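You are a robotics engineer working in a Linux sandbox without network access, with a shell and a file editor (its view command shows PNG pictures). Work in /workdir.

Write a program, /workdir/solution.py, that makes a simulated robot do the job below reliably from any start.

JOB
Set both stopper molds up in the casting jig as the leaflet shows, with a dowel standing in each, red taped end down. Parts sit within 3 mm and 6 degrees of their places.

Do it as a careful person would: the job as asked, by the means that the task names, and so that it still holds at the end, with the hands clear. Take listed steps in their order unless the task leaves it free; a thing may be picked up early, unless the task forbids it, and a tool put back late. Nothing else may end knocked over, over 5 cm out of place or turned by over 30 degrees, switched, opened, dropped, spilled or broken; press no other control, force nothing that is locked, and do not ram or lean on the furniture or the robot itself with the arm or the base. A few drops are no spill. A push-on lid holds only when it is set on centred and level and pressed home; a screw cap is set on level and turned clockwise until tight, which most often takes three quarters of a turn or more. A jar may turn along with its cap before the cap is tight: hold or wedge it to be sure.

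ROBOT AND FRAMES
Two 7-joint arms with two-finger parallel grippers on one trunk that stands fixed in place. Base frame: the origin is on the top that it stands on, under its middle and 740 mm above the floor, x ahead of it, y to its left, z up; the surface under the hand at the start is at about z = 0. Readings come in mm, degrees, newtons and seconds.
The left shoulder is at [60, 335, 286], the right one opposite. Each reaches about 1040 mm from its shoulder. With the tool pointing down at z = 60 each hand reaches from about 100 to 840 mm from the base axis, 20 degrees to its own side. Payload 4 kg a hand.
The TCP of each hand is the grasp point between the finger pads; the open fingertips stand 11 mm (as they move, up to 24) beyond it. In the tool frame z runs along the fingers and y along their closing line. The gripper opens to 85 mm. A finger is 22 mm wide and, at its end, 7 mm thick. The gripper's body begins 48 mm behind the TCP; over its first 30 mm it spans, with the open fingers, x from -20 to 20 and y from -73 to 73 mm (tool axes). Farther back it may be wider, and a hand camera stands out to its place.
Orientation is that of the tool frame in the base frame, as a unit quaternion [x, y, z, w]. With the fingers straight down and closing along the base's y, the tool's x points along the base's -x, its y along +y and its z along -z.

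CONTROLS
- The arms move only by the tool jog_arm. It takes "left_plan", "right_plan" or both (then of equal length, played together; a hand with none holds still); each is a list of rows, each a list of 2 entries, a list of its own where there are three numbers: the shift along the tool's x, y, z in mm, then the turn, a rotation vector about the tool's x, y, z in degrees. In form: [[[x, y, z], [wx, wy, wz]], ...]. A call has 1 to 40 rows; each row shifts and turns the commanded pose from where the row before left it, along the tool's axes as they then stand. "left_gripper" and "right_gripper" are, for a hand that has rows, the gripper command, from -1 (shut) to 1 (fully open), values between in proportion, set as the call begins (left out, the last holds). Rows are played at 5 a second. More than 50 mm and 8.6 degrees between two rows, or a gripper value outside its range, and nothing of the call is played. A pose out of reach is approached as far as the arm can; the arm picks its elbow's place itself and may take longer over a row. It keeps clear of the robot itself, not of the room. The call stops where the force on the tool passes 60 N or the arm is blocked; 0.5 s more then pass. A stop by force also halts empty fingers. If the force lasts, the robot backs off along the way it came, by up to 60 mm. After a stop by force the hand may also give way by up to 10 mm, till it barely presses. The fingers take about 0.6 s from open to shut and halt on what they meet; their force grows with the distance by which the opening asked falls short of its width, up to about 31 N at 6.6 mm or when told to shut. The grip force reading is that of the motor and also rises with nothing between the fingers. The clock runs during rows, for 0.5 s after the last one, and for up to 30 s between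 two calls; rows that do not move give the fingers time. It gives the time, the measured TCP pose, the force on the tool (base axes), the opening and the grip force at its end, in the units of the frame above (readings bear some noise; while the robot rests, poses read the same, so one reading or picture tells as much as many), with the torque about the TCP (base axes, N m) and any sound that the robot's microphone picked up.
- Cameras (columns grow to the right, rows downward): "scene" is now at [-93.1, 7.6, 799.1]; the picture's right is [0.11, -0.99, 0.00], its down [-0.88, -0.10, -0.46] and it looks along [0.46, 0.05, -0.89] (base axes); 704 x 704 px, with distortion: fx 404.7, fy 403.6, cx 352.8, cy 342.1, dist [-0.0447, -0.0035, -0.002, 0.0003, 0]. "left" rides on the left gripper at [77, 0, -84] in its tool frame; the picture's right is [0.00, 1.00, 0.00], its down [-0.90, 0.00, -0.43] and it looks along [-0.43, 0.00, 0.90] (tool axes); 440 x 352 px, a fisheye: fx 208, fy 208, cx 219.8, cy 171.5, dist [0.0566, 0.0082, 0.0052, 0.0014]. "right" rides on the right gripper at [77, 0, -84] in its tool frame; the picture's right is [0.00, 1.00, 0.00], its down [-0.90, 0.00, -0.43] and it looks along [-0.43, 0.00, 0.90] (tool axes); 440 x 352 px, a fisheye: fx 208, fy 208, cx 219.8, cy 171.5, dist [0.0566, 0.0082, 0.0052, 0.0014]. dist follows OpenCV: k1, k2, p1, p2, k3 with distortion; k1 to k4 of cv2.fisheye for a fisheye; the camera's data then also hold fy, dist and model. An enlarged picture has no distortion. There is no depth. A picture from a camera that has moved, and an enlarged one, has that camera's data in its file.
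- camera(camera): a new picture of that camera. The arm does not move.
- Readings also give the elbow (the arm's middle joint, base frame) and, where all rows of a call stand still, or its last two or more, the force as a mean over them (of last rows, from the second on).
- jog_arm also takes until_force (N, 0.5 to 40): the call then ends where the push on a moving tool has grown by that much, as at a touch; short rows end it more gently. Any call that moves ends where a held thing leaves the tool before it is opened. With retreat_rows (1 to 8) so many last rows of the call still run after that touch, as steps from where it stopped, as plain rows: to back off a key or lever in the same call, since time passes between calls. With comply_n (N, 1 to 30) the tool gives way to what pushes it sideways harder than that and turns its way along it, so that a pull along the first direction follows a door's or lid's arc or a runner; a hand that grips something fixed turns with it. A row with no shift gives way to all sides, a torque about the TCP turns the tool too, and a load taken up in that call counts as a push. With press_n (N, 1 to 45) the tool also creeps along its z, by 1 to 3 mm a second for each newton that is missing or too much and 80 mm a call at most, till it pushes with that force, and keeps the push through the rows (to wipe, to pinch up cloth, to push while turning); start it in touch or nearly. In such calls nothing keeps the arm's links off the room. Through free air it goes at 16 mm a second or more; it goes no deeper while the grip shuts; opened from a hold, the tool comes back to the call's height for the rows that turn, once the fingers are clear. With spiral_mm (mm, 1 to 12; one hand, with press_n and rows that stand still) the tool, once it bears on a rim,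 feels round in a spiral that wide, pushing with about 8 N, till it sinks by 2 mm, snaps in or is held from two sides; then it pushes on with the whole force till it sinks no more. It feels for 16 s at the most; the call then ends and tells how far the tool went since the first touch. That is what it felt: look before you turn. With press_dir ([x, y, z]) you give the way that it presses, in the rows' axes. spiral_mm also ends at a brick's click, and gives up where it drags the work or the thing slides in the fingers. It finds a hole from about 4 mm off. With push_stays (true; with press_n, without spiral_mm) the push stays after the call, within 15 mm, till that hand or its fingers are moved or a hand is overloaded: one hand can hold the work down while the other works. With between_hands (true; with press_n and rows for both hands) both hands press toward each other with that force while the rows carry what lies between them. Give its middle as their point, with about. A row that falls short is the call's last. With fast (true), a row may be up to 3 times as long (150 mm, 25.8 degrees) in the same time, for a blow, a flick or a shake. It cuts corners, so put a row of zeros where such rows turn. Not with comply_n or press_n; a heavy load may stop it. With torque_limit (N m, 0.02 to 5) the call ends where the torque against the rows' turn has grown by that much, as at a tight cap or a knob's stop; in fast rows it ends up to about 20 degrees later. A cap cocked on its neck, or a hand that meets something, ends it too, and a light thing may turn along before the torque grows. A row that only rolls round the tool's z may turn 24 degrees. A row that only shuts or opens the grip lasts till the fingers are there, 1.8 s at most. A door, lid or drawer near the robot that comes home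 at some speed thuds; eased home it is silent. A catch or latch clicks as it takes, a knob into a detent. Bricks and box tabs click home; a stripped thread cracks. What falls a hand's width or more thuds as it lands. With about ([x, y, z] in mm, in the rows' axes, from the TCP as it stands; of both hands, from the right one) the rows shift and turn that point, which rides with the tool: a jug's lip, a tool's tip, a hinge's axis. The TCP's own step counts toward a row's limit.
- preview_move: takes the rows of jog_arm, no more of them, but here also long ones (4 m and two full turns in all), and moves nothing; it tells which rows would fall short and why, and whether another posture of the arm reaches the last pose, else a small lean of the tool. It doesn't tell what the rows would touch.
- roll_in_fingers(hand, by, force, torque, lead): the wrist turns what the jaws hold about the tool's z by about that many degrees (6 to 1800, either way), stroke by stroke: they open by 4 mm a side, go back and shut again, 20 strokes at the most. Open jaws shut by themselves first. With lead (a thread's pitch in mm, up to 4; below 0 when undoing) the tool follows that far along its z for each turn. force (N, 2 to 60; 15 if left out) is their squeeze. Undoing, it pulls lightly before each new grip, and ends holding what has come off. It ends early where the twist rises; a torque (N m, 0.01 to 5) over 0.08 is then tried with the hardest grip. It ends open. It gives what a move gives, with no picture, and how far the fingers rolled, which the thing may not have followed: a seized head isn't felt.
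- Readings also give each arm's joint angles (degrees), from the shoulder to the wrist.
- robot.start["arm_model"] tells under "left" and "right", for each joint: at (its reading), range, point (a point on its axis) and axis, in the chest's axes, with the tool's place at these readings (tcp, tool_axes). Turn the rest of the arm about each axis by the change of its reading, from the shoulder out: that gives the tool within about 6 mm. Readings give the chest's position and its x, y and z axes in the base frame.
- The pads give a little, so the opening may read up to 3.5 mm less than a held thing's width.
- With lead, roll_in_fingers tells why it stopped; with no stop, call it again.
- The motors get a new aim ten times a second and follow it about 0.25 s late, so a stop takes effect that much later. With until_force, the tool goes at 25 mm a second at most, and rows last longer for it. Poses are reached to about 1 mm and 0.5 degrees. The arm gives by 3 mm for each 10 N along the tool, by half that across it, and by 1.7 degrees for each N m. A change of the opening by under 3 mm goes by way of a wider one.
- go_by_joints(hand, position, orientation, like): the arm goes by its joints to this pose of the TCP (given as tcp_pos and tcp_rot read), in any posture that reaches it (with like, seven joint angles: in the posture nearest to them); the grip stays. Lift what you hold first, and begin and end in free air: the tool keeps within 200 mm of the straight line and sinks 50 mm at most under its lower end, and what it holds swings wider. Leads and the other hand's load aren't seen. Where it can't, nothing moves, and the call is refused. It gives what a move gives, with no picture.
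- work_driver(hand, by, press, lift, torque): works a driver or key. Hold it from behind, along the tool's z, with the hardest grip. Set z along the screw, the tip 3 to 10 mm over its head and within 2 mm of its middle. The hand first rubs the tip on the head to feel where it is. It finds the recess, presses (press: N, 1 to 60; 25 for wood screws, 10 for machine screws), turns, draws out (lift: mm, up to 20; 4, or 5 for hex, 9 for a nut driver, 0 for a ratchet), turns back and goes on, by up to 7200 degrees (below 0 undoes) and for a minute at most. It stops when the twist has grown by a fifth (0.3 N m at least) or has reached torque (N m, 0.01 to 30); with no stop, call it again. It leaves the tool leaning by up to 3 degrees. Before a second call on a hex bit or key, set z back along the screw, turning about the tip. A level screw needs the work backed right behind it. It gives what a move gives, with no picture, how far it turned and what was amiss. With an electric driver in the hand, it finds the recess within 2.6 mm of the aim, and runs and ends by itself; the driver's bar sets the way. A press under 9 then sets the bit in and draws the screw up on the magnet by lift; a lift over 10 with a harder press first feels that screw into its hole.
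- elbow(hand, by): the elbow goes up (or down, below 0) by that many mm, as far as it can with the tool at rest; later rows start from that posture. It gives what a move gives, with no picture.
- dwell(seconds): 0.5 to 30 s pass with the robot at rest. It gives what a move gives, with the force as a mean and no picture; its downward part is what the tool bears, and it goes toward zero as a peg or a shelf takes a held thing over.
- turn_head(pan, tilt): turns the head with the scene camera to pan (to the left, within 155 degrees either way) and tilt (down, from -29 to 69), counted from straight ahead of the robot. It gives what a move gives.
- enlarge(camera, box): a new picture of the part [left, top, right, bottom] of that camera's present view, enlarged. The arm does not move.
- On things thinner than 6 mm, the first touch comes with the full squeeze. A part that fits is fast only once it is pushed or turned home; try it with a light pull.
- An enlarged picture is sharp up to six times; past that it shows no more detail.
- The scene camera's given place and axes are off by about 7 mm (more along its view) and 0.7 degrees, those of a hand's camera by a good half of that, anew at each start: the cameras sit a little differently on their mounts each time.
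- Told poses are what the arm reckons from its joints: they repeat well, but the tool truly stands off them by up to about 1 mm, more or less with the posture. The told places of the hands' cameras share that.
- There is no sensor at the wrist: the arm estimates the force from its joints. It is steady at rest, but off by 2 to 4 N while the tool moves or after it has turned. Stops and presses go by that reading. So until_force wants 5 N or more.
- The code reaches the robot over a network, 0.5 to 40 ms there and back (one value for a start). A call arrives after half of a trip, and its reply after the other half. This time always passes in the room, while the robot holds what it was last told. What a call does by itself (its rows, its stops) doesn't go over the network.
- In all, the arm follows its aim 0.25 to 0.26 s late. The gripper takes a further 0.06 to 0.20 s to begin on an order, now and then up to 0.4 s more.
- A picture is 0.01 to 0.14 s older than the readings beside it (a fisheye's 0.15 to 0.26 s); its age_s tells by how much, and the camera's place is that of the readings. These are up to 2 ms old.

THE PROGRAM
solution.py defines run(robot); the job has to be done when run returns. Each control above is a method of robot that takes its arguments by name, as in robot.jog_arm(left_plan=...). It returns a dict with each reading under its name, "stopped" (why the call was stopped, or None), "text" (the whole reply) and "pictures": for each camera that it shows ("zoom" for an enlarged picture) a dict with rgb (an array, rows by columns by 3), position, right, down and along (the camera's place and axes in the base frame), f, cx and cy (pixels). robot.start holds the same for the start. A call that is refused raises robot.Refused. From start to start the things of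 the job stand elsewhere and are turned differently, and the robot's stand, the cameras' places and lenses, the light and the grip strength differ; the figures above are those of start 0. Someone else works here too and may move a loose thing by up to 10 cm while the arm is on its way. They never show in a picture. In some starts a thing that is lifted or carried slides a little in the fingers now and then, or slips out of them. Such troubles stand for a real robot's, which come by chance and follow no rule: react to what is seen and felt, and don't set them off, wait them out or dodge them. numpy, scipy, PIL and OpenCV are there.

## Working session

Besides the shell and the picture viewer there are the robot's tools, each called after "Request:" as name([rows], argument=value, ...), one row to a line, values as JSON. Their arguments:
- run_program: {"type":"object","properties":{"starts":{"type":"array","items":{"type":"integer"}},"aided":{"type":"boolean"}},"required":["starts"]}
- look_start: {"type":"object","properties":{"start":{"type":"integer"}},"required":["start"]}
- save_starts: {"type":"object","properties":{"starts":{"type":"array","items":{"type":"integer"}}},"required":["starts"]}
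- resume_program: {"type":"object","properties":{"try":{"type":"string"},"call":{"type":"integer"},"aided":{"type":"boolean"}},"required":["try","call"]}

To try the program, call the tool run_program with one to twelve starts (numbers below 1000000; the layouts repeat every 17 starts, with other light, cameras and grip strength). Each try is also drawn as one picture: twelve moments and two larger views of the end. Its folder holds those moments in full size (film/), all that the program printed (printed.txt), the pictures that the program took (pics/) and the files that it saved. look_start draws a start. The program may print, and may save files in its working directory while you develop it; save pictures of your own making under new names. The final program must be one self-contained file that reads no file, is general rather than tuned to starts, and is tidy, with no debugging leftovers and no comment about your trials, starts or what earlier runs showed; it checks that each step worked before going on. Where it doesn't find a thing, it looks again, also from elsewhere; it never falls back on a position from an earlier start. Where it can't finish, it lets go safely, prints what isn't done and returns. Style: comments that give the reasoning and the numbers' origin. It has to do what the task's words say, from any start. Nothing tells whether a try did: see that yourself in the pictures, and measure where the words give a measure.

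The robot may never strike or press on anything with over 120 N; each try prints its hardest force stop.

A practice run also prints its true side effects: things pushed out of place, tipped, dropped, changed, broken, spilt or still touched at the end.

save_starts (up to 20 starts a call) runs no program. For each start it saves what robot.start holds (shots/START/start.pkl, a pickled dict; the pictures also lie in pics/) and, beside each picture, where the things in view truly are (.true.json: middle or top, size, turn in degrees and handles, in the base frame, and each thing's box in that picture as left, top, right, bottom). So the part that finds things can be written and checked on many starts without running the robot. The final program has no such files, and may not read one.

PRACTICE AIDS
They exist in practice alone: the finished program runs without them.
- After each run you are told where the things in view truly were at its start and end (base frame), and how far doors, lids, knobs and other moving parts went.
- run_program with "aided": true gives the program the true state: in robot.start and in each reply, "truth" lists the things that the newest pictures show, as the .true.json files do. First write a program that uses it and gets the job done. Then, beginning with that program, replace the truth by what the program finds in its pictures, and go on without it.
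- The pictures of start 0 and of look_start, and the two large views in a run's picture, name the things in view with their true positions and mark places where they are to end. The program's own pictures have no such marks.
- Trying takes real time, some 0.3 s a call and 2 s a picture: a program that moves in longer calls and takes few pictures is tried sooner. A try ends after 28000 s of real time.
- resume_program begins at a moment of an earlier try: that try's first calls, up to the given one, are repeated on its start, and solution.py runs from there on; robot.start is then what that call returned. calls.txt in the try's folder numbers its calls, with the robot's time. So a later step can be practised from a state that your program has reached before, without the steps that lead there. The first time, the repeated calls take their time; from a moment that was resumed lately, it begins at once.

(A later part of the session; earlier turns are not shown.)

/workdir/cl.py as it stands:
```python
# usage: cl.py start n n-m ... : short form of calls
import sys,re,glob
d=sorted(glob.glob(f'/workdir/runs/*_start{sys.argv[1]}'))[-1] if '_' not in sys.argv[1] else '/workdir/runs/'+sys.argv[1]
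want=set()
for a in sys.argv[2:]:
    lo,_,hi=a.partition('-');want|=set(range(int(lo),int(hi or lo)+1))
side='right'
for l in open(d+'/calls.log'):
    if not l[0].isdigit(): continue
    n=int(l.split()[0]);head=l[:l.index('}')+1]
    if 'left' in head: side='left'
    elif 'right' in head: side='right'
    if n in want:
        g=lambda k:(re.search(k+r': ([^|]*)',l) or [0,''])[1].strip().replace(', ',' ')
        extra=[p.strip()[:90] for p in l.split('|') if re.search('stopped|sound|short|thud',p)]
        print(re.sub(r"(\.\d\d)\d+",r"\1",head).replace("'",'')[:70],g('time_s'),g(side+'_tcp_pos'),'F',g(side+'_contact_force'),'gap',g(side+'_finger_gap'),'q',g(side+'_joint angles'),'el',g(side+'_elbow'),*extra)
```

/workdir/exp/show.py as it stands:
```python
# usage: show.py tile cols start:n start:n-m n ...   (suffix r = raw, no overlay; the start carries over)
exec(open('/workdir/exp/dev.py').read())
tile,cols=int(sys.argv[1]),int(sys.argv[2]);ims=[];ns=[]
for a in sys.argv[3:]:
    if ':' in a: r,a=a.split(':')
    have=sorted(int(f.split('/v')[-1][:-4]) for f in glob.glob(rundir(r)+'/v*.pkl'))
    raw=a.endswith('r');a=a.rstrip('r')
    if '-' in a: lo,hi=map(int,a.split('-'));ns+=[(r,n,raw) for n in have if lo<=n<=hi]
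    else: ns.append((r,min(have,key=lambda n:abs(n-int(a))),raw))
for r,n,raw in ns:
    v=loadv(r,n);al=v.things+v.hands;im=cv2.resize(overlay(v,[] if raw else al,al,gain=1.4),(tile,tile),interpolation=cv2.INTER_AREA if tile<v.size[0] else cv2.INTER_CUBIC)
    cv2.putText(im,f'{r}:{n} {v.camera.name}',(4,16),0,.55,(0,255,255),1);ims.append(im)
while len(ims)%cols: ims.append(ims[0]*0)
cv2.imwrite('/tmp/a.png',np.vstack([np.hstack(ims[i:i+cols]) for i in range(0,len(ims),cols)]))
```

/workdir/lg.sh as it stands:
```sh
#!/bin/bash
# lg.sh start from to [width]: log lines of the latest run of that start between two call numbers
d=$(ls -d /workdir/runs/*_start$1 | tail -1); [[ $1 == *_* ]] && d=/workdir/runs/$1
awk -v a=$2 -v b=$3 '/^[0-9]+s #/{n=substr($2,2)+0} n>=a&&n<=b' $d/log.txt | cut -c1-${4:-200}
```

Request:
run_program(starts=[12,13,14,16,22,25])

```text
start 12: the program ran to its end; ended at 671 s after 468 calls; force stops 0; side effects: none; picture: runs/023_start12/film.png
truly, at the start (base frame, mm): mold half middle [180.0, 244.0, 23.0], turned 48.0 degrees; mold half middle [342.0, 250.0, 23.0], turned -100.0 degrees; mold half middle [407.0, 9.0, 23.0], turned -33.0 degrees; mold half middle [399.0, 121.0, 23.0], turned 18.0 degrees; mold collar middle [451.0, 370.0, 10.0], turned 53.0 degrees; upright middle [180.0, -74.0, 62.0], turned 177.0 degrees; taped dowel middle [300.0, -185.0, 89.0], turned -90.0 degrees; upright middle [230.0, -218.0, 62.0], turned -121.0 degrees; taped dowel middle [300.0, -265.0, 89.0], turned -90.0 degrees; bridge bar middle [109.0, -22.0, 10.0], turned -96.0 degrees; leaflet middle [554.0, 30.0, 133.0], turned -90.0 degrees; brass post middle [342.0, -390.0, 93.0], turned -90.0 degrees; long stem middle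 [342.0, -430.0, 55.0], turned -90.0 degrees; short stem middle [298.0, -410.0, 35.0], turned -90.0 degrees; long stem middle [342.0, -470.0, 55.0], turned -90.0 degrees; short stem middle [298.0, -450.0, 35.0], turned -90.0 degrees
truly, at the end (base frame, mm): mold half middle [296.0, 78.0, 33.0], turned 90.0 degrees; mold half middle [296.0, -18.0, 33.0], turned 90.0 degrees; mold half middle [274.0, -18.0, 33.0], turned -90.0 degrees; mold half middle [274.0, 78.0, 33.0], turned -90.0 degrees; mold collar middle [285.0, 30.0, 34.0], turned -90.0 degrees; upright middle [285.0, 148.0, 72.0], turned -90.0 degrees; taped dowel middle [285.0, 78.0, 107.0], turned -90.0 degrees; upright middle [285.0, -88.0, 72.0], turned 90.0 degrees; taped dowel middle [285.0, -19.0, 107.0], turned -90.0 degrees; bridge bar middle [285.0, 30.0, 120.0], turned -90.0 degrees; red scrap tray middle [280.0, 780.0, 13.0], turned -90.0 degrees; walnut base middle [285.0, -710.0, 13.0], turned -90.0 degrees; raindrop middle [193.0, -624.0, 18.0], turned -90.0 degrees; amber pane middle [420.0, 795.0, 52.0], turned -90.0 degrees; raindrop middle [193.0, -568.0, 18.0], turned -90.0 degrees; brass post middle [342.0, -510.0, 93.0], turned -90.0 degrees
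collar: the part left the fingers
All ten parts are seen at their places.

start 13: the program ran to its end; ended at 877 s after 548 calls; force stops 0; side effects: none; picture: runs/023_start13/film.png
truly, at the start (base frame, mm): mold half middle [234.0, 111.0, 23.0], turned -148.0 degrees; mold half middle [258.0, 226.0, 23.0], turned 145.0 degrees; mold half middle [373.0, 339.0, 23.0], turned -150.0 degrees; mold half middle [240.0, 330.0, 23.0], turned -88.0 degrees; mold collar middle [391.0, 193.0, 10.0], turned 113.0 degrees; upright middle [238.0, -88.0, 62.0], turned -21.0 degrees; taped dowel middle [350.0, -235.0, 89.0], turned -90.0 degrees; upright middle [485.0, -292.0, 62.0], turned 159.0 degrees; taped dowel middle [350.0, -315.0, 89.0], turned -90.0 degrees; bridge bar middle [109.0, -75.0, 10.0], turned 88.0 degrees; leaflet middle [603.0, -14.0, 133.0], turned -97.0 degrees; brass post middle [392.0, -440.0, 93.0], turned -90.0 degrees
truly, at the end (base frame, mm): mold half middle [346.0, -68.0, 33.0], turned 90.0 degrees; mold half middle [324.0, -68.0, 33.0], turned -90.0 degrees; mold half middle [324.0, 28.0, 33.0], turned -90.0 degrees; mold half middle [346.0, 28.0, 33.0], turned 90.0 degrees; mold collar middle [336.0, -21.0, 34.0], turned -90.0 degrees; upright middle [335.0, 98.0, 72.0], turned 90.0 degrees; taped dowel middle [334.0, 27.0, 107.0], turned -75.0 degrees; upright middle [335.0, -138.0, 72.0], turned -90.0 degrees; taped dowel middle [335.0, -68.0, 107.0], turned -90.0 degrees; bridge bar middle [335.0, -20.0, 120.0], turned -90.0 degrees; raindrop middle [243.0, -674.0, 18.0], turned -90.0 degrees; walnut base middle [335.0, -760.0, 13.0], turned -90.0 degrees; raindrop middle [243.0, -618.0, 18.0],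 turned -90.0 degrees; red scrap tray middle [330.0, 730.0, 13.0], turned -90.0 degrees; thumb nut middle [467.0, 928.0, 131.0], turned -90.0 degrees; lantern frame middle [415.0, 980.0, 107.0], turned -90.0 degrees
collar: the part left the fingers
bridge bar: the part does not go in
All ten parts are seen at their places.

start 14: the program ran to its end; ended at 27 s after 11 calls; force stops 0; side effects: none; picture: runs/023_start14/film.png
truly, at the start (base frame, mm): mold half middle [339.0, 297.0, 23.0], turned 60.0 degrees; mold half middle [427.0, 28.0, 23.0], turned -157.0 degrees; mold half middle [429.0, 287.0, 23.0], turned -87.0 degrees; mold half middle [161.0, 248.0, 23.0], turned -171.0 degrees; mold collar middle [233.0, 456.0, 10.0], turned -150.0 degrees; upright middle [236.0, -297.0, 62.0], turned 10.0 degrees; taped dowel middle [300.0, -135.0, 89.0], turned -90.0 degrees; upright middle [439.0, -53.0, 62.0], turned -110.0 degrees; taped dowel middle [300.0, -215.0, 89.0], turned -90.0 degrees; bridge bar middle [188.0, -31.0, 10.0], turned 101.0 degrees; leaflet middle [575.0, 71.0, 133.0], turned -89.0 degrees; brass post middle [342.0, -340.0, 93.0], turned -90.0 degrees; short stem middle [298.0, -360.0, 35.0], turned -90.0 degrees; long stem middle [342.0, -380.0, 55.0], turned -90.0 degrees
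truly, at the end (base frame, mm): mold half middle [339.0, 297.0, 23.0], turned 60.0 degrees; mold half middle [427.0, 28.0, 23.0], turned -157.0 degrees; mold half middle [429.0, 287.0, 23.0], turned -87.0 degrees; mold half middle [161.0, 248.0, 23.0], turned -171.0 degrees; mold collar middle [233.0, 456.0, 10.0], turned -150.0 degrees; upright middle [236.0, -297.0, 62.0], turned 10.0 degrees; taped dowel middle [300.0, -135.0, 89.0], turned -90.0 degrees; upright middle [439.0, -53.0, 62.0], turned -110.0 degrees; taped dowel middle [300.0, -215.0, 89.0], turned -90.0 degrees; bridge bar middle [188.0, -31.0, 10.0], turned 101.0 degrees; red scrap tray middle [280.0, 830.0, 13.0], turned -90.0 degrees; walnut base middle [285.0, -660.0, 13.0], turned -90.0 degrees; raindrop middle [193.0, -574.0, 18.0], turned -90.0 degrees; amber pane middle [420.0, 845.0, 52.0], turned -90.0 degrees; thumb nut middle [417.0, 1028.0, 131.0], turned -90.0 degrees; lantern roof middle [365.0, 1080.0, 138.0], turned -90.0 degrees
EXC ne 1836, in prepare
    leaflets = eyes.find(view, LEAFLET, 3)
  File "solution.py", line 2202, in g
    try: r = f(self, *a, **k)
             ~^^^^^^^^^^^^^^^
  File "solution.py", line 1577, in find
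    if norm(poses[0].middle[:2]) > 1050:
            ~~~~~^^^
IndexError: list index out of range

start 16: the program ran to its end; ended at 678 s after 422 calls; force stops 0; side effects: none; picture: runs/023_start16/film.png
truly, at the start (base frame, mm): mold half middle [118.0, 254.0, 23.0], turned -140.0 degrees; mold half middle [421.0, -116.0, 23.0], turned 118.0 degrees; mold half middle [167.0, 180.0, 23.0], turned 8.0 degrees; mold half middle [330.0, 278.0, 23.0], turned 166.0 degrees; mold collar middle [574.0, 314.0, 10.0], turned 11.0 degrees; upright middle [169.0, -59.0, 62.0], turned -1.0 degrees; taped dowel middle [350.0, -235.0, 89.0], turned -90.0 degrees; upright middle [275.0, -392.0, 62.0], turned 148.0 degrees; taped dowel middle [350.0, -315.0, 89.0], turned -90.0 degrees; bridge bar middle [241.0, -32.0, 10.0], turned -90.0 degrees; leaflet middle [607.0, 34.0, 133.0], turned -86.0 degrees; brass post middle [392.0, -440.0, 93.0], turned -90.0 degrees; long stem middle [392.0, -480.0, 55.0], turned -90.0 degrees; short stem middle [348.0, -460.0, 35.0], turned -90.0 degrees; long stem middle [392.0, -520.0, 55.0], turned -90.0 degrees; short stem middle [348.0, -500.0, 35.0], turned -90.0 degrees
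truly, at the end (base frame, mm): mold half middle [346.0, 28.0, 33.0], turned 90.0 degrees; mold half middle [324.0, -68.0, 33.0], turned -90.0 degrees; mold half middle [324.0, 28.0, 33.0], turned -90.0 degrees; mold half middle [346.0, -68.0, 33.0], turned 90.0 degrees; mold collar middle [335.0, -21.0, 34.0], turned -90.0 degrees; upright middle [335.0, 99.0, 72.0], turned 90.0 degrees; taped dowel middle [350.0, -235.0, 89.0], turned -90.0 degrees; upright middle [335.0, -138.0, 72.0], turned 90.0 degrees; taped dowel middle [350.0, -315.0, 89.0], turned -90.0 degrees; bridge bar middle [260.0, -32.0, 10.0], turned -93.0 degrees; raindrop middle [243.0, -674.0, 18.0], turned -90.0 degrees; walnut base middle [335.0, -760.0, 13.0], turned -90.0 degrees; raindrop middle [243.0, -618.0, 18.0], turned -90.0 degrees; lantern roof middle [415.0, 980.0, 138.0], turned -90.0 degrees; red scrap tray middle [330.0, 730.0, 13.0], turned -90.0 degrees; thumb nut middle [467.0, 928.0, 131.0], turned -90.0 degrees
right rear mold half: the part left the fingers
right front mold half: the part is not where the hand expected it
collar: the part left the fingers
bridge bar: the part left the fingers
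bridge bar: things are not where they were
Stopping: no bridge bar can be taken hold of.
Not done: bridge bar, left dowel, right dowel.

start 22: the program ran to its end; ended at 673 s after 467 calls; force stops 0; side effects: none; picture: runs/023_start22/film.png
truly, at the start (base frame, mm): mold half middle [69.0, 185.0, 23.0], turned -75.0 degrees; mold half middle [100.0, 64.0, 23.0], turned 40.0 degrees; mold half middle [315.0, 205.0, 23.0], turned -95.0 degrees; mold half middle [167.0, 314.0, 23.0], turned 127.0 degrees; mold collar middle [442.0, 409.0, 10.0], turned 142.0 degrees; upright middle [410.0, -296.0, 62.0], turned -96.0 degrees; taped dowel middle [250.0, -135.0, 89.0], turned -90.0 degrees; upright middle [448.0, -217.0, 62.0], turned 112.0 degrees; taped dowel middle [250.0, -215.0, 89.0], turned -90.0 degrees; bridge bar middle [370.0, 61.0, 10.0], turned -89.0 degrees; leaflet middle [516.0, 57.0, 133.0], turned -91.0 degrees; brass post middle [292.0, -340.0, 93.0], turned -90.0 degrees
truly, at the end (base frame, mm): mold half middle [224.0, 32.0, 33.0], turned -90.0 degrees; mold half middle [246.0, 32.0, 33.0], turned 90.0 degrees; mold half middle [224.0, 128.0, 33.0], turned -90.0 degrees; mold half middle [246.0, 128.0, 33.0], turned 90.0 degrees; mold collar middle [235.0, 79.0, 34.0], turned 90.0 degrees; upright middle [235.0, -38.0, 72.0], turned 90.0 degrees; taped dowel middle [236.0, 128.0, 107.0], turned -90.0 degrees; upright middle [235.0, 198.0, 72.0], turned -90.0 degrees; taped dowel middle [235.0, 33.0, 107.0], turned -89.0 degrees; bridge bar middle [235.0, 81.0, 120.0], turned 90.0 degrees; red scrap tray middle [230.0, 830.0, 13.0], turned -90.0 degrees; amber pane middle [370.0, 845.0, 52.0], turned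 -90.0 degrees; walnut base middle [235.0, -660.0, 13.0], turned -90.0 degrees; raindrop middle [143.0, -574.0, 18.0], turned -90.0 degrees; amber pane middle [315.0, 1028.0, 56.0], turned 0.0 degrees
right front mold half: the part is not where the hand expected it
collar: the part is not where the hand expected it
All ten parts are seen at their places.

start 25: the program ran to its end; ended at 739 s after 479 calls; force stops 0; side effects: none; picture: runs/023_start25/film.png
truly, at the start (base frame, mm): mold half middle [412.0, 158.0, 23.0], turned 104.0 degrees; mold half middle [269.0, 174.0, 23.0], turned -37.0 degrees; mold half middle [116.0, 32.0, 23.0], turned 59.0 degrees; mold half middle [160.0, 280.0, 23.0], turned 178.0 degrees; mold collar middle [289.0, 352.0, 10.0], turned -11.0 degrees; upright middle [151.0, -153.0, 62.0], turned -61.0 degrees; taped dowel middle [300.0, -235.0, 89.0], turned -90.0 degrees; upright middle [129.0, -265.0, 62.0], turned 6.0 degrees; taped dowel middle [300.0, -315.0, 89.0], turned -90.0 degrees; bridge bar middle [178.0, 30.0, 10.0], turned 88.0 degrees; leaflet middle [519.0, -130.0, 133.0], turned -91.0 degrees; brass post middle [342.0, -440.0, 93.0], turned -90.0 degrees; long stem middle [342.0, -480.0, 55.0], turned -90.0 degrees; short stem middle [298.0, -460.0, 35.0], turned -90.0 degrees; long stem middle [342.0, -520.0, 55.0], turned -90.0 degrees; brass post middle [342.0, -560.0, 93.0], turned -90.0 degrees
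truly, at the end (base frame, mm): mold half middle [274.0, 28.0, 33.0], turned -90.0 degrees; mold half middle [274.0, -68.0, 33.0], turned -90.0 degrees; mold half middle [296.0, -68.0, 33.0], turned 90.0 degrees; mold half middle [296.0, 28.0, 33.0], turned 90.0 degrees; mold collar middle [286.0, -20.0, 34.0], turned -90.0 degrees; upright middle [285.0, 98.0, 72.0], turned 90.0 degrees; taped dowel middle [285.0, 28.0, 107.0], turned -90.0 degrees; upright middle [285.0, -138.0, 72.0], turned 90.0 degrees; taped dowel middle [285.0, -68.0, 107.0], turned -90.0 degrees; bridge bar middle [284.0, -20.0, 120.0], turned -90.0 degrees; raindrop middle [193.0, -674.0, 18.0], turned -90.0 degrees; walnut base middle [285.0, -760.0, 13.0], turned -90.0 degrees; red scrap tray middle [280.0, 730.0, 13.0], turned -90.0 degrees; raindrop middle [193.0, -618.0, 18.0], turned -90.0 degrees; brass post middle [342.0, -560.0, 93.0], turned -90.0 degrees; amber pane middle [420.0, 745.0, 52.0], turned -90.0 degrees
collar: the part left the fingers
bridge bar: the part left the fingers
All ten parts are seen at their places.
```

```bash
cd /workdir; for s in 12 13 16 25; do for n in $(grep "! attempt.*left the fingers" runs/023_start$s/log.txt | sed 's/.*#\([0-9]*\) .*/\1/'); do echo "== $s $n"; ./lg.sh $s $((n-22)) $n 200 | grep "choose\|hold ch"; python cl.py $s $((n-4))-$((n-1)) | grep -v "preview\|enlarge" | sed 's/ q \[.*el \[[^]]*\]//' | cut -c1-200; done; done
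```

```text
== 12 213
274s #200 choose -> [Plan(left <collar [450.0 370.4 8.98] yaw 52.9 up [-0 0 1]> tcp [450.1 370.4 26.0] lean 0/0 cam -127/90 w 54 gc 1.0 open 74 cost 1.8) True] (0.2)
209 dwell {seconds: 0.5} 286.5 [451.4 369.6 27.1] F [0.6 -0.9 0.4] gap 74.1
211 jog_arm {left_plan: 1, left_gripper: -1.0} 288.2 [451.4 369.5 27.1] F [-0.8 -1.4 0.1] gap 54.1
212 jog_arm {left_plan: 6, left_gripper: -1.0} 290.4 [451.6 369.3 67.1] F [-0.3 -1.4 -1.3] gap 0.0 stopped in row 6 (left hand): the held thing left the tool; the commanded pose is now the 
== 13 227
292s #212 choose -> [Plan(left <collar [392.6 192.1 9.68] yaw 112.9 up [-0 -0 1]> tcp [392.6 192.0 22.7] lean 0/0 cam -67/90 w 54 gc 0.0 open 74 cost 1.6) True] (0.2)
223 dwell {seconds: 0.5} 312.9 [392.1 192.8 24.0] F [-1.0 -2.3 -0.7] gap 73.8
225 jog_arm {left_plan: 1, left_gripper: -1.0} 314.6 [392.1 192.8 24.0] F [-0.6 -2.6 -0.5] gap 53.9
226 jog_arm {left_plan: 6, left_gripper: -1.0} 317.1 [391.4 193.1 64.3] F [-0.4 1.0 0.6] gap 0.0 stopped in row 6 (left hand): the held thing left the tool; the commanded pose is now the 
== 16 124
181s #109 choose -> [Plan(left <mold half [331.1 279.0 22.9] yaw 165.7 up [-0 -0 1]> tcp [331.8 281.9 41.7] lean 0/0 cam 76/-0 w 50 gc 0.0 open 70 cost 1.3) True] (0.2)
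120 dwell {seconds: 0.5} 202.7 [331.4 280.2 42.3] F [1.0 0.8 0.4] gap 70.3
122 jog_arm {left_plan: 1, left_gripper: -1.0} 204.6 [331.6 280.2 42.4] F [1.1 2.0 -0.8] gap 50.0
123 jog_arm {left_plan: 5, left_gripper: -1.0} 206.8 [331.3 279.6 82.7] F [-0.1 0.4 -1.5] gap 0.0 stopped in row 5 (left hand): the held thing left the tool; the commanded pose is now the 
== 16 271
396s #255 choose -> [Plan(left <collar [575.5 314.5 9.07] yaw 10.8 up [-0 0 1]> tcp [600.1 319.2 22.0] lean 0/0 cam 11/90 w 54 gc 2.5 open 74 cost 8.4) True] (1.2)
267 dwell {seconds: 0.5} 420.0 [599.0 318.3 22.6] F [0.6 -0.2 0.3] gap 74.4
269 jog_arm {left_plan: 1, left_gripper: -1.0} 421.7 [599.0 318.2 22.6] F [-0.1 -0.2 0.7] gap 54.0
270 jog_arm {left_plan: 6, left_gripper: -1.0} 424.1 [598.9 318.7 62.6] F [-1.0 0.5 -0.4] gap 0.0 stopped in row 6 (left hand): the held thing left the tool; the commanded pose is now the 
== 16 393
570s #378 choose -> [Plan(right <bridge bar [241.3 -31.2 10.79] yaw 89.7 up [-0 -0 1]> tcp [241.3 -31.2 26.9] lean 0/0 cam -90/90 w 32 gc 0.0 open 42 cost 3.2) True] (1.3)
389 jog_arm {right_plan: 1, right_gripper: -1.0} 588.2 [241.5 -31.4 27.0] F [-1.4 1.5 -0.9] gap 31.8
390 jog_arm {right_plan: 5, right_gripper: -1.0} 589.7 [240.8 -31.9 66.9] F [1.2 -1.3 -2.5] gap 10.7
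392 jog_arm {right_plan: 36, right_gripper: -1.0} 590.7 [241.4 -31.2 72.7] F [-0.5 -0.5 0.3] gap 0.0 stopped in row 2 (right hand): the held thing left the tool; the commanded pose is now the
== 25 232
385s #212 hold changed [0.3 0.01 0.39 0.58 0.99 0.53]
410s #219 choose -> [Plan(left <collar [291.2 353.2 9.53] yaw 169.1 up [-0 -0 1]> tcp [315.7 348.4 22.6] lean 0/0 cam -11/90 w 54 gc 2.5 open 74 cost 4.1) True] (0.2)
228 dwell {seconds: 0.5} 425.2 [313.9 346.7 22.1] F [0.7 0.7 -0.6] gap 74.1
230 jog_arm {left_plan: 1, left_gripper: -1.0} 426.9 [313.6 346.5 22.3] F [0.2 0.7 -1.1] gap 53.8
231 jog_arm {left_plan: 6, left_gripper: -1.0} 429.0 [314.3 346.5 62.5] F [1.1 -0.1 0.4] gap 0.0 stopped in row 6 (left hand): the held thing left the tool; the commanded pose is now the 
== 25 353
555s #333 hold changed [0 0.19 0.93 0.08 -0.78 0.02]
565s #340 choose -> [Plan(left <bridge bar [177.9 30.0 10.78] yaw 87.7 up [0 0 1]> tcp [177.9 30.0 26.9] lean 0/0 cam -92/90 w 32 gc 0.0 open 52 cost 0.2) True] (0.3)
349 dwell {seconds: 0.5} 579.8 [178.5 30.1 26.2] F [1.8 -1.5 0.9] gap 51.5
351 jog_arm {left_plan: 1, left_gripper: -1.0} 581.0 [178.4 30.0 26.2] F [2.0 -2.2 1.1] gap 32.0
352 jog_arm {left_plan: 6, left_gripper: -1.0} 582.7 [178.7 30.0 66.5] F [0.6 -2.5 0.6] gap 0.0
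```

```bash
cd /workdir && n=$(grep "! attempt.*does not go in" runs/023_start13/log.txt | sed 's/.*#\([0-9]*\) .*/\1/'); echo $n; ./lg.sh 13 $((n-95)) $((n+70)) 175 | grep -v "confirm\|candidate\|travel" | sed 's/\] \[[-0-9. ]*\]$/]/' | head -70
```

```text
415
469s #320 in_hand -> <upright [335.3 97.5 92.8] yaw -90.5 up [-0 -0 1]> q0.98 f0.99 e167 (2.0)
469s #320 hold changed [-0.07 -0.18 0.2 -0.13 -0.01 -0.05]
476s #326 steered 5 [0.54 0.2 -20.6 -0.18 0.02 0.24]
479s #327 lowered -4 True [-0.03 -0.27 -0.93 -0.1 -0.06 0.24]
483s #332 in place? <upright [335.8 98.2 72.9] yaw -90.1 up [0 0 1]> q0.95 f1.00 e235 [1.06 0.26]
483s #332 > attempt right upright
483s #332 choose -> [Plan(right <upright [483.6 -293.9 62.3] yaw 159.0 up [0 0 1]> tcp [483.6 -293.9 89.1] lean 0/0 cam -21/90 w 20 gc 0.0 open 40 cost 0.6) True] (0.1)
499s #341 look_at -> <upright [484.6 -292.7 63.0] yaw 158.8 up [0 -0 1]> q0.99 f1.00 e196 (0.2)
503s #344 look_at -> <upright [483.9 -292.6 62.3] yaw 158.9 up [0 -0 1]> q0.98 f1.00 e147 (0.2)
512s #352 in_hand -> <upright [335.0 -137.2 112.5] yaw -90.4 up [0 -0 1]> q0.99 f0.99 e177 (2.1)
512s #352 hold changed [0.8 -0.17 -0.61 0.08 -0.06 -0.1]
516s #356 in_hand -> <upright [334.9 -138.2 89.9] yaw -90.4 up [0 0 1]> q0.98 f0.99 e173 (2.1)
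516s #356 hold changed [0.07 -0.02 0.46 -0.07 0.04 -0.06]
523s #362 steered 5 [-0.32 0.24 -17.59 0.17 0.02 0.08]
524s #363 lowered -4 True [0.08 -0.16 -12.79 0.17 0.02 0.08]
526s #366 in_hand -> <upright [334.0 -137.8 84.6] yaw -90.5 up [0 0 1]> q0.96 f0.99 e147 (2.1)
526s #366 hold changed [0.04 -0.26 0.2 0.07 0.04 0.1]
546s #367 spiral [-0.55 -1.4 0.39 -0.6 -0.29 -0.63]
547s #368 lowered -4 True [-0.6 -1.13 0.3 -0.36 -0.21 0.18]
551s #373 in place? <upright [334.7 -138.4 72.7] yaw -90.2 up [0 0 1]> q0.99 f0.99 e262 [0.77 0.12]
551s #373 > attempt bridge bar
551s #373 choose -> [Plan(right <bridge bar [108.5 -73.6 10.68] yaw 87.4 up [-0 0 1]> tcp [108.5 -73.6 26.8] lean 0/0 cam 87/-90 w 32 gc 0.0 open 52 cost 2.6) True] (0.4)
558s #380 look_at -> <bridge bar [109.4 -75.4 10.16] yaw 87.2 up [-0 -0 1]> q0.98 f0.99 e168 (0.1)
563s #383 look_at -> <bridge bar [109.2 -75.2 10.59] yaw 87.3 up [0 0 1]> q1.00 f1.00 e101 (0.1)
576s #391 in_hand -> <bridge bar [335.4 -30.7 187.6] yaw -91.1 up [-0 0.01 1]> q0.91 f0.98 e296 (17.3)
576s #391 hold changed [9.03 -1.3 1.09 0.58 -0.01 0.53]
595s #396 in_hand -> <bridge bar [334.7 -27.2 188.6] yaw -90.8 up [0 0 1]> q0.91 f0.99 e286 (17.7)
595s #396 hold changed [6.71 0.29 -0.46 -0.02 0.17 0.2]
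616s #400 in_hand -> <bridge bar [335.1 -31.9 149.3] yaw -90.8 up [0 0 1]> q0.86 f0.99 e272 (17.0)
616s #400 hold changed [11.96 0.12 -0.03 -0.1 -0.1 -0.01]
636s #405 in_hand -> <bridge bar [315.1 -29.6 188.8] yaw -90.9 up [0 0 1]> q0.84 f0.98 e268 (17.2)
636s #405 hold changed [9.69 -0.34 0.02 0.01 0.07 0.07]
655s #410 in_hand -> <bridge bar [355.0 -29.0 189.0] yaw -90.4 up [0 0 1]> q0.86 f0.98 e291 (17.2)
655s #410 hold changed [8.64 0.22 -0.39 0.22 -0.14 0]
674s #415 in_hand -> <bridge bar [335.4 -32.5 187.7] yaw -90.7 up [0 0 1]> q0.86 f0.98 e314 (14.4)
674s #415 hold changed [11.89 -0.05 0.75 -0.09 0.08 0.02]
674s #415 ! attempt Trouble('the part does not go in')
674s #415 > put_aside
674s #415 > set_down T([210.0 -20.0 0] cam 90 lean 180)
698s #420 in_hand -> <bridge bar [209.4 -6.46 51.7] yaw 90.1 up [0 -0.01 1]> q0.73 f0.99 e291 (15.2)
698s #420 hold changed [13.43 0.06 -1.05 -0.65 0.09 -0.2]
717s #422 lowered -15 True [-0.62 -1.18 -0.75 -0.26 0.31 0.23]
720s #424 > survey
727s #437 find pic427 bridge bar 1 -> [<bridge bar [210.1 -89.5 10.54] yaw 89.7 up [-0 -0 1]>] (0.6)
727s #437 > attempt bridge bar
727s #437 choose -> [Plan(left <bridge bar [210.1 -89.5 10.54] yaw 89.7 up [-0 -0 1]> tcp [210.0 -89.5 26.7] lean 0/0 cam -90/90 w 32 gc 0.0 open 52 cost 0.6) True] (0.1)
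741s #444 look_at -> <bridge bar [210.3 -89.7 10.57] yaw 89.6 up [-0 0 1]> q1.00 f1.00 e169 (0.2)
746s #447 look_at -> <bridge bar [210.4 -89.2 10.51] yaw 89.7 up [-0 -0 1]> q0.99 f1.00 e109 (0.2)
757s #454 in_hand -> <bridge bar [335.5 -19.08 187.6] yaw -90.3 up [0 0.01 1]> q0.99 f1.00 e390 (2.8)
757s #454 hold changed [0.27 0.02 -0.15 -0.49 -0.16 -0.11]
763s #458 in_hand -> <bridge bar [334.8 -19.31 148.4] yaw -90.1 up [0 -0 1]> q0.98 f1.00 e393 (2.7)
763s #458 hold changed [-0.02 0.12 0.17 0.02 0.02 0.11]
767s #460 steered 2 [0.13 -0.12 -28.5 0.18 -0.02 -0.23]
772s #461 lowered -4 True [-0.74 0.23 -0.29 -0.14 0.14 -0.23]
775s #466 in place? <bridge bar [335.3 -20.5 120.8] yaw -90.2 up [-0 0.01 1]> q1.00 f1.00 e449 [0.82 0.33]
775s #466 > attempt left dowel
775s #466 choose -> [Plan(right <dowel [349.6 -235.9 88.3] yaw -90.4 up [0 -0 1]> tcp [349.6 -235.8 154.3] lean 0/0 cam 90/90 w 8 gc 0.0 open 28 cost 0.8) True] (2.7)
794s #475 look_at -> <dowel [349.9 -235.5 90.0] yaw -91.0 up [-0 -0 1]> q0.97 f0.99 e105 (0.1)
799s #478 look_at -> <dowel [350.1 -235.7 89.7] yaw -90.5 up [0 -0 1]> q0.97 f0.99 e102 (0.1)
806s #485 in_hand -> <dowel [335.9 27.4 240.5] yaw -90.6 up [0 -0 1]> q0.91 f0.99 e129 (1.8)
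806s #485 hold changed [0.63 0.31 -0.1 -0.08 -0.07 0.02]
```

```bash
cd /workdir && for s in 16 22; do grep -B4 "! attempt.*not where" runs/023_start$s/log.txt | grep -v "^--\|travel" | cut -c1-200; echo; done
```

```text
336s #206   confirm <dowel [351.0 -234.6 88.4] yaw -89.9 up [0 -0 1]> <dowel [350.7 -235.1 89.4] yaw -90.0 up [-0 -0.01 1]> q0.98 f0.98 e51
336s #206   confirm <mold half [420.2 -115.1 22.8] yaw 117.8 up [-0 0 -1]> <mold half [422.9 -118.8 23.0] yaw 118.4 up [-0 -0 -1]> q0.94 f0.99 e21
339s #209 look_at -> <mold half [421.3 -116.0 23.2] yaw 118.0 up [-0 -0 1]> q0.98 f1.00 e199 (0.4)
340s #211 ! attempt Trouble('the part is not where the hand expected it')
639s #410   confirm <bridge bar [239.5 -37.9 55.1] yaw 87.3 up [0 0.98 -0.19]> <bridge bar [243.4 -37.5 54.8] yaw 87.7 up [0.01 0.98 -0.21]> q0.13 f0.38 e-46
639s #410   doubtful <bridge bar [239.5 -37.9 55.1] yaw 87.3 up [0 0.98 -0.19]>
639s #411   candidate <bridge bar [259.9 -31.4 9.82] yaw 87.5 up [0 0 1]> q0.99 f0.99 e134
639s #411 find pic409 bridge bar 1 -> [<bridge bar [259.9 -31.4 9.82] yaw 87.5 up [0 0 1]>] (0.5)
639s #411 ! attempt Trouble('things are not where they were')

310s #193   confirm <upright [409.0 -295.0 62.1] yaw 83.7 up [0 -0 1]> <upright [409.0 -295.5 62.0] yaw 83.8 up [-0 0 1]> q0.92 f1.00 e55
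310s #193   confirm <upright [446.9 -216.2 61.8] yaw 112.0 up [-0 -0 1]> <upright [447.2 -216.7 62.0] yaw 111.7 up [0 0 1]> q0.91 f0.96 e43
310s #193   confirm <mold half [484.5 -310.8 22.8] yaw -134.2 up [-0 0 1]> <mold half [485.2 -312.2 23.0] yaw -133.2 up [0 0 1]> q0.91 f0.99 e35
313s #196 look_at -> <mold half [484.7 -311.8 23.7] yaw -134.1 up [0 0 1]> q0.88 f0.92 e246 (0.3)
316s #199 ! attempt Trouble('the part is not where the hand expected it')
382s #247   confirm <collar [441.9 409.8 9.65] yaw 141.7 up [0 -0 1]> <collar [442.1 408.8 10.03] yaw 141.8 up [-0 -0 1]> q0.83 f1.00 e99
384s #250 look_at -> <collar [439.5 403.2 10] yaw 141.0 up [-0 -0 1]> q0.23 f0.48 e-53 (0.1)
386s #252 ! attempt Trouble('the part is not where the hand expected it')
```

```bash
cd /workdir && python cl.py 22 194 197 | cut -c1-330; ./lg.sh 22 168 191 200 | grep "choose\|set_down"; ./lg.sh 22 199 275 200 | grep "choose\|find"; python exp/show.py 400 4 13:390 390r 391 22:193 196 247 250 256
```

```text
194 jog_arm {right_plan: 4, right_gripper: 0.64} 311.7 [482.2 -307.8 111.5] F [-0.8 -1.9 -0.5] gap 70.8 q [14.7 30.3 16.8 107.6 -12.1 44.1 -35.6] el [268.1 -281.1 648.0]
197 jog_arm {right_plan: 14, right_gripper: 0.64, until_force: 6.0} 314.6 [482.7 -307.9 97.3] F [0.7 -1.3 -0.2] gap 70.8 q [14.3 31.7 16.3 108.5 -12.8 41.7 -35.1] el [277.0 -281.0 642.9] stopped in row 5 (right hand): the force on the tool changed by as much as was asked; the 
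277s #170 > set_down T([490.0 -300.0 0] cam -135 lean 180)
302s #189 choose -> [Plan(right <mold half [484.5 -310.8 22.8] yaw -134.2 up [-0 0 1]> tcp [482.3 -308.7 41.6] lean 0/0 cam -44/0 w 50 gc 0.0 open 70 cost 1.6) True] (0.1)
322s #207 choose -> [Plan(right <mold half [484.4 -310.9 22.8] yaw -134.2 up [-0 0 1]> tcp [479.3 -306.0 41.6] lean 0/0 cam 136/-180 w 50 gc 0.7 open 70 cost 2.6) True] (0.2)
369s #241 choose -> [Plan(left <collar [441.9 409.8 9.65] yaw 141.7 up [0 -0 1]> tcp [441.9 409.7 22.7] lean 0/0 cam -38/90 w 54 gc 0.0 open 74 cost 1.7) True] (0.2)
391s #262 find pic255 collar 1 -> [<collar [393.8 435.6 9.61] yaw 141.0 up [-0 -0 1]>] (0.3)
391s #262 choose -> [Plan(left <collar [393.8 435.6 9.61] yaw 141.0 up [-0 -0 1]> tcp [393.7 435.6 22.6] lean 0/0 cam -39/-90 w 54 gc 0.0 open 74 cost 1.8) True] (0.1)
```

View /tmp/a.png

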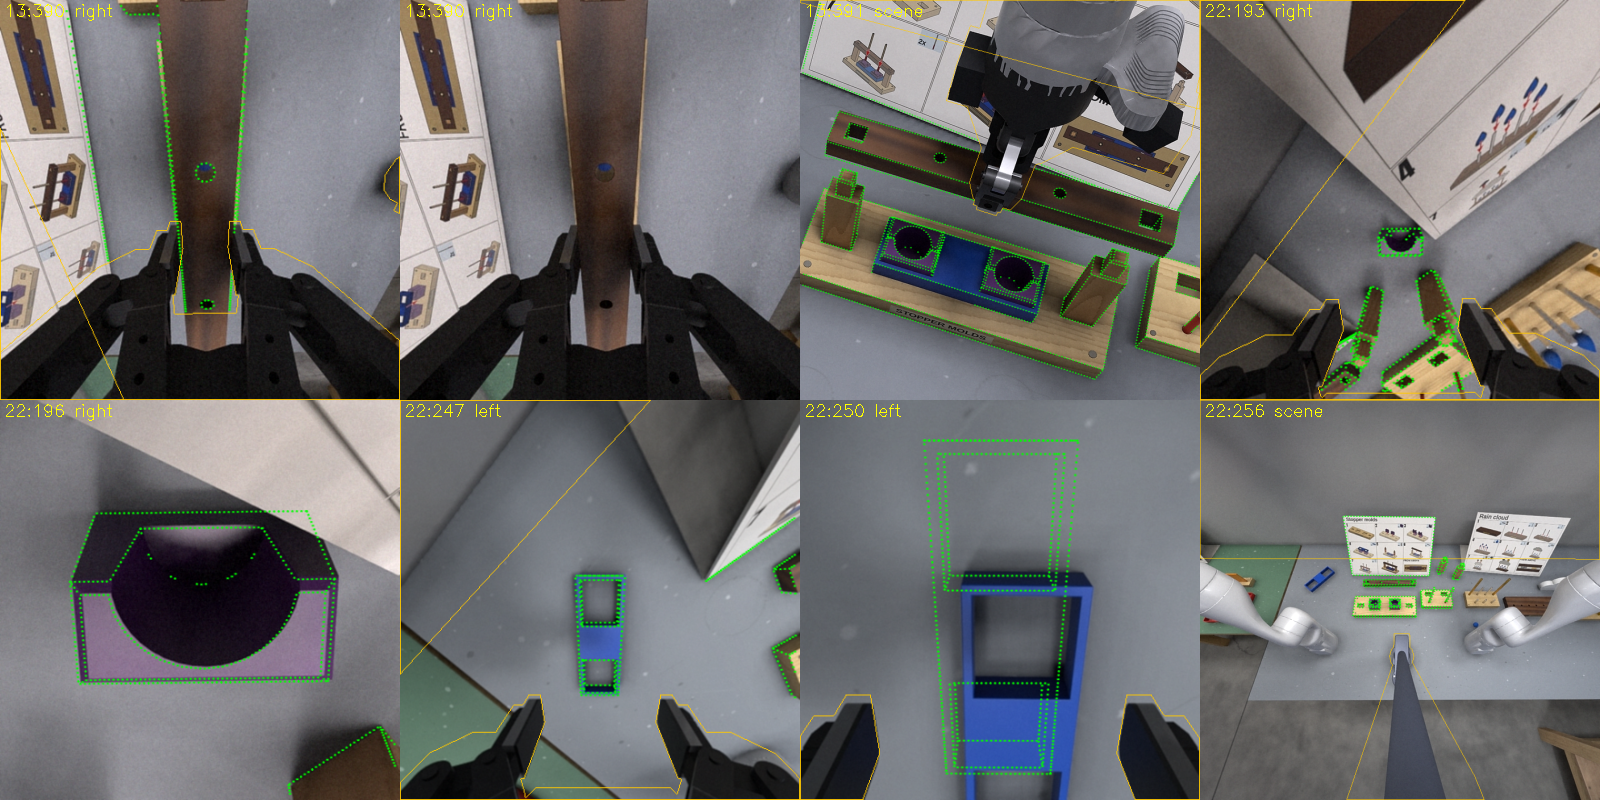

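```bash
cd /workdir && for d in runs/022* runs/023*; do echo -n "$d: "; grep "candidate <leaflet" $d/log.txt | sed 's/.*#\([0-9]*\) .*<leaflet \[\([^]]*\)\] yaw \([-0-9.]*\).*> /\1 [\2] \3 /' | tr '\n' ';'; echo; done
```

```text
runs/022_start10: 8 [606.6 15.58 131.4] -90.5 q0.72 f0.95 e106;9 [605.1 -640.4 131.4] -87.9 q0.57 f0.84 e97;44 [613.9 13.72 131.4] -90.1 q0.70 f0.96 e84;45 [608.5 -647.6 131.4] -89.0 q0.90 f0.84 e168;46 [489.3 -533.7 131.4] 145.9 q0.66 f0.53 e32;
runs/022_start11: 8 [639.6 115.6 131.4] -93.2 q0.56 f0.96 e127;9 [642.6 -562.6 131.4] -90.7 q0.80 f0.89 e145;10 [562.0 -415.7 131.4] 153.6 q0.34 f0.62 e-18;44 [612.5 105.3 131.7] -91.7 q0.97 f0.96 e192;45 [611.3 -548.0 131.4] -89.0 q0.85 f0.88 e152;
runs/022_start5: 8 [518.4 48.6 131.8] -90.8 q0.94 f0.97 e211;9 [502.3 -557.3 131.5] -90.4 q0.72 f0.87 e137;42 [519.2 56.2 131.8] -90.6 q1.00 f0.97 e231;43 [507.1 -548.1 131.4] -89.0 q0.71 f0.88 e130;
runs/022_start8: 8 [566.9 -636.7 131.4] -87.6 q0.58 f0.85 e104;9 [523.1 -121.4 131.3] -90.3 q1.00 f0.97 e222;44 [559.0 -646.5 131.4] -88.9 q0.87 f0.85 e128;45 [522.6 -130.1 131.6] -91.2 q1.00 f0.97 e204;46 [384.2 -130.5 131.4] 89.7 q0.74 f0.51 e51;47 [523.3 -129.6 131.7] -91.7 q1.00 f0.97 e147;
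runs/023_start12: 10 [553.3 40.9 131.3] -89.9 q0.44 f0.96 e73;11 [549.0 -579.0 131.4] -87.2 q0.57 f0.85 e96;12 [249.6 -96.7 131.4] 95.4 q0.46 f0.50 e54;46 [557.5 31.4 131.8] -89.7 q1.00 f0.97 e230;47 [561.3 -596.2 131.4] -88.9 q0.84 f0.86 e157;48 [256.8 -118.5 131.4] 96.1 q0.42 f0.46 e37;
runs/023_start13: 10 [636.3 -14.81 131.4] -96.3 q0.93 f0.96 e164;11 [643.8 -687.2 131.4] -89.5 q0.86 f0.89 e94;12 [458.0 -318.7 131.4] 93.6 q0.38 f0.43 e4;18 [638.7 -14.58 131.4] -96.6 q0.88 f0.97 e144;19 [635.7 -672.1 131.4] -91.8 q0.55 f0.78 e75;20 [397.9 -71.1 131.4] 60.4 q0.44 f0.57 e12;56 [607.9 -17.39 131.5] -96.8 q0.73 f0.97 e111;57 [613.1 -655.4 131.4] -89.8 q0.17 f0.77 e96;58 [394.4 -60.3 131.4] 59.1 q0.48 f0.52 e17;
runs/023_start14: 10 [572.8 67.3 131.5] -89.5 q0.98 f0.97 e216;11 [549.7 -550.4 131.4] -88.8 q0.61 f0.87 e112;
runs/023_start16: 10 [707.5 28.3 131.4] 94.6 q0.98 f0.99 e82;11 [607.9 -648.7 131.4] -88.5 q0.98 f0.86 e191;12 [490.6 -535.3 131.4] 146.4 q0.64 f0.55 e33;47 [612.0 35.6 131.5] -86.0 q0.69 f0.97 e87;48 [609.6 -647.9 131.4] -89.2 q0.84 f0.86 e151;49 [488.9 -533.2 131.4] 146.0 q0.60 f0.55 e25;
runs/023_start22: 10 [517.0 55.4 131.4] -89.4 q0.40 f0.97 e24;11 [505.0 -549.3 131.4] -88.5 q0.62 f0.88 e113;12 [208.5 -9.94 131.4] 96.7 q0.35 f0.53 e23;45 [519.0 57.7 131.8] -90.5 q1.00 f0.97 e228;46 [508.9 -545.5 131.4] -88.5 q0.66 f0.87 e120;47 [204.5 -10.74 131.4] 99.3 q0.30 f0.46 e7;
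runs/023_start25: 10 [547.3 -646.1 131.4] -89.1 q0.66 f0.85 e123;11 [402.0 -143.1 131.4] -91.1 q0.36 f0.68 e3;46 [554.9 -648.1 131.4] -89.3 q0.91 f0.85 e153;47 [458.0 -152.9 131.4] -111.0 q0.29 f0.75 e-21;
```

```bash
cd /workdir; ls; wc -l src/*.py; cat build.sh; cat sub.py
```

```text
build.sh
cl.py
exp
lg.sh
mont.py
pics
runs
shots
solution.py
src
start0
sub.py
    16 src/00_head.py
   105 src/10_geometry.py
   136 src/20_shape.py
    98 src/25_kit.py
   112 src/30_view.py
   146 src/40_fit.py
   299 src/45_find.py
   255 src/50_arm.py
   116 src/60_world.py
   242 src/65_plan.py
   197 src/70_eyes.py
   454 src/80_job.py
  2176 total
#!/bin/bash
# usage: build.sh [extra files...]
cd /workdir; cat src/[0-9]*.py "$@" > solution.py; python -c "import ast;ast.parse(open('solution.py').read())"
def sub(f,a,b):
    f='/workdir/src/'+f if '/' not in f else f
    s=open(f).read(); assert s.count(a)==1,(f,a[:60],s.count(a)); open(f,'w').write(s.replace(a,b))
def cut(f,a,b,new):
    "replace from a up to (not including) b"
    f='/workdir/src/'+f if '/' not in f else f
    s=open(f).read(); assert s.count(a)==1,(f,a[:60],s.count(a)); i=s.index(a); j=s.index(b,i) if b else len(s); open(f,'w').write(s[:i]+new+s[j:])
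```

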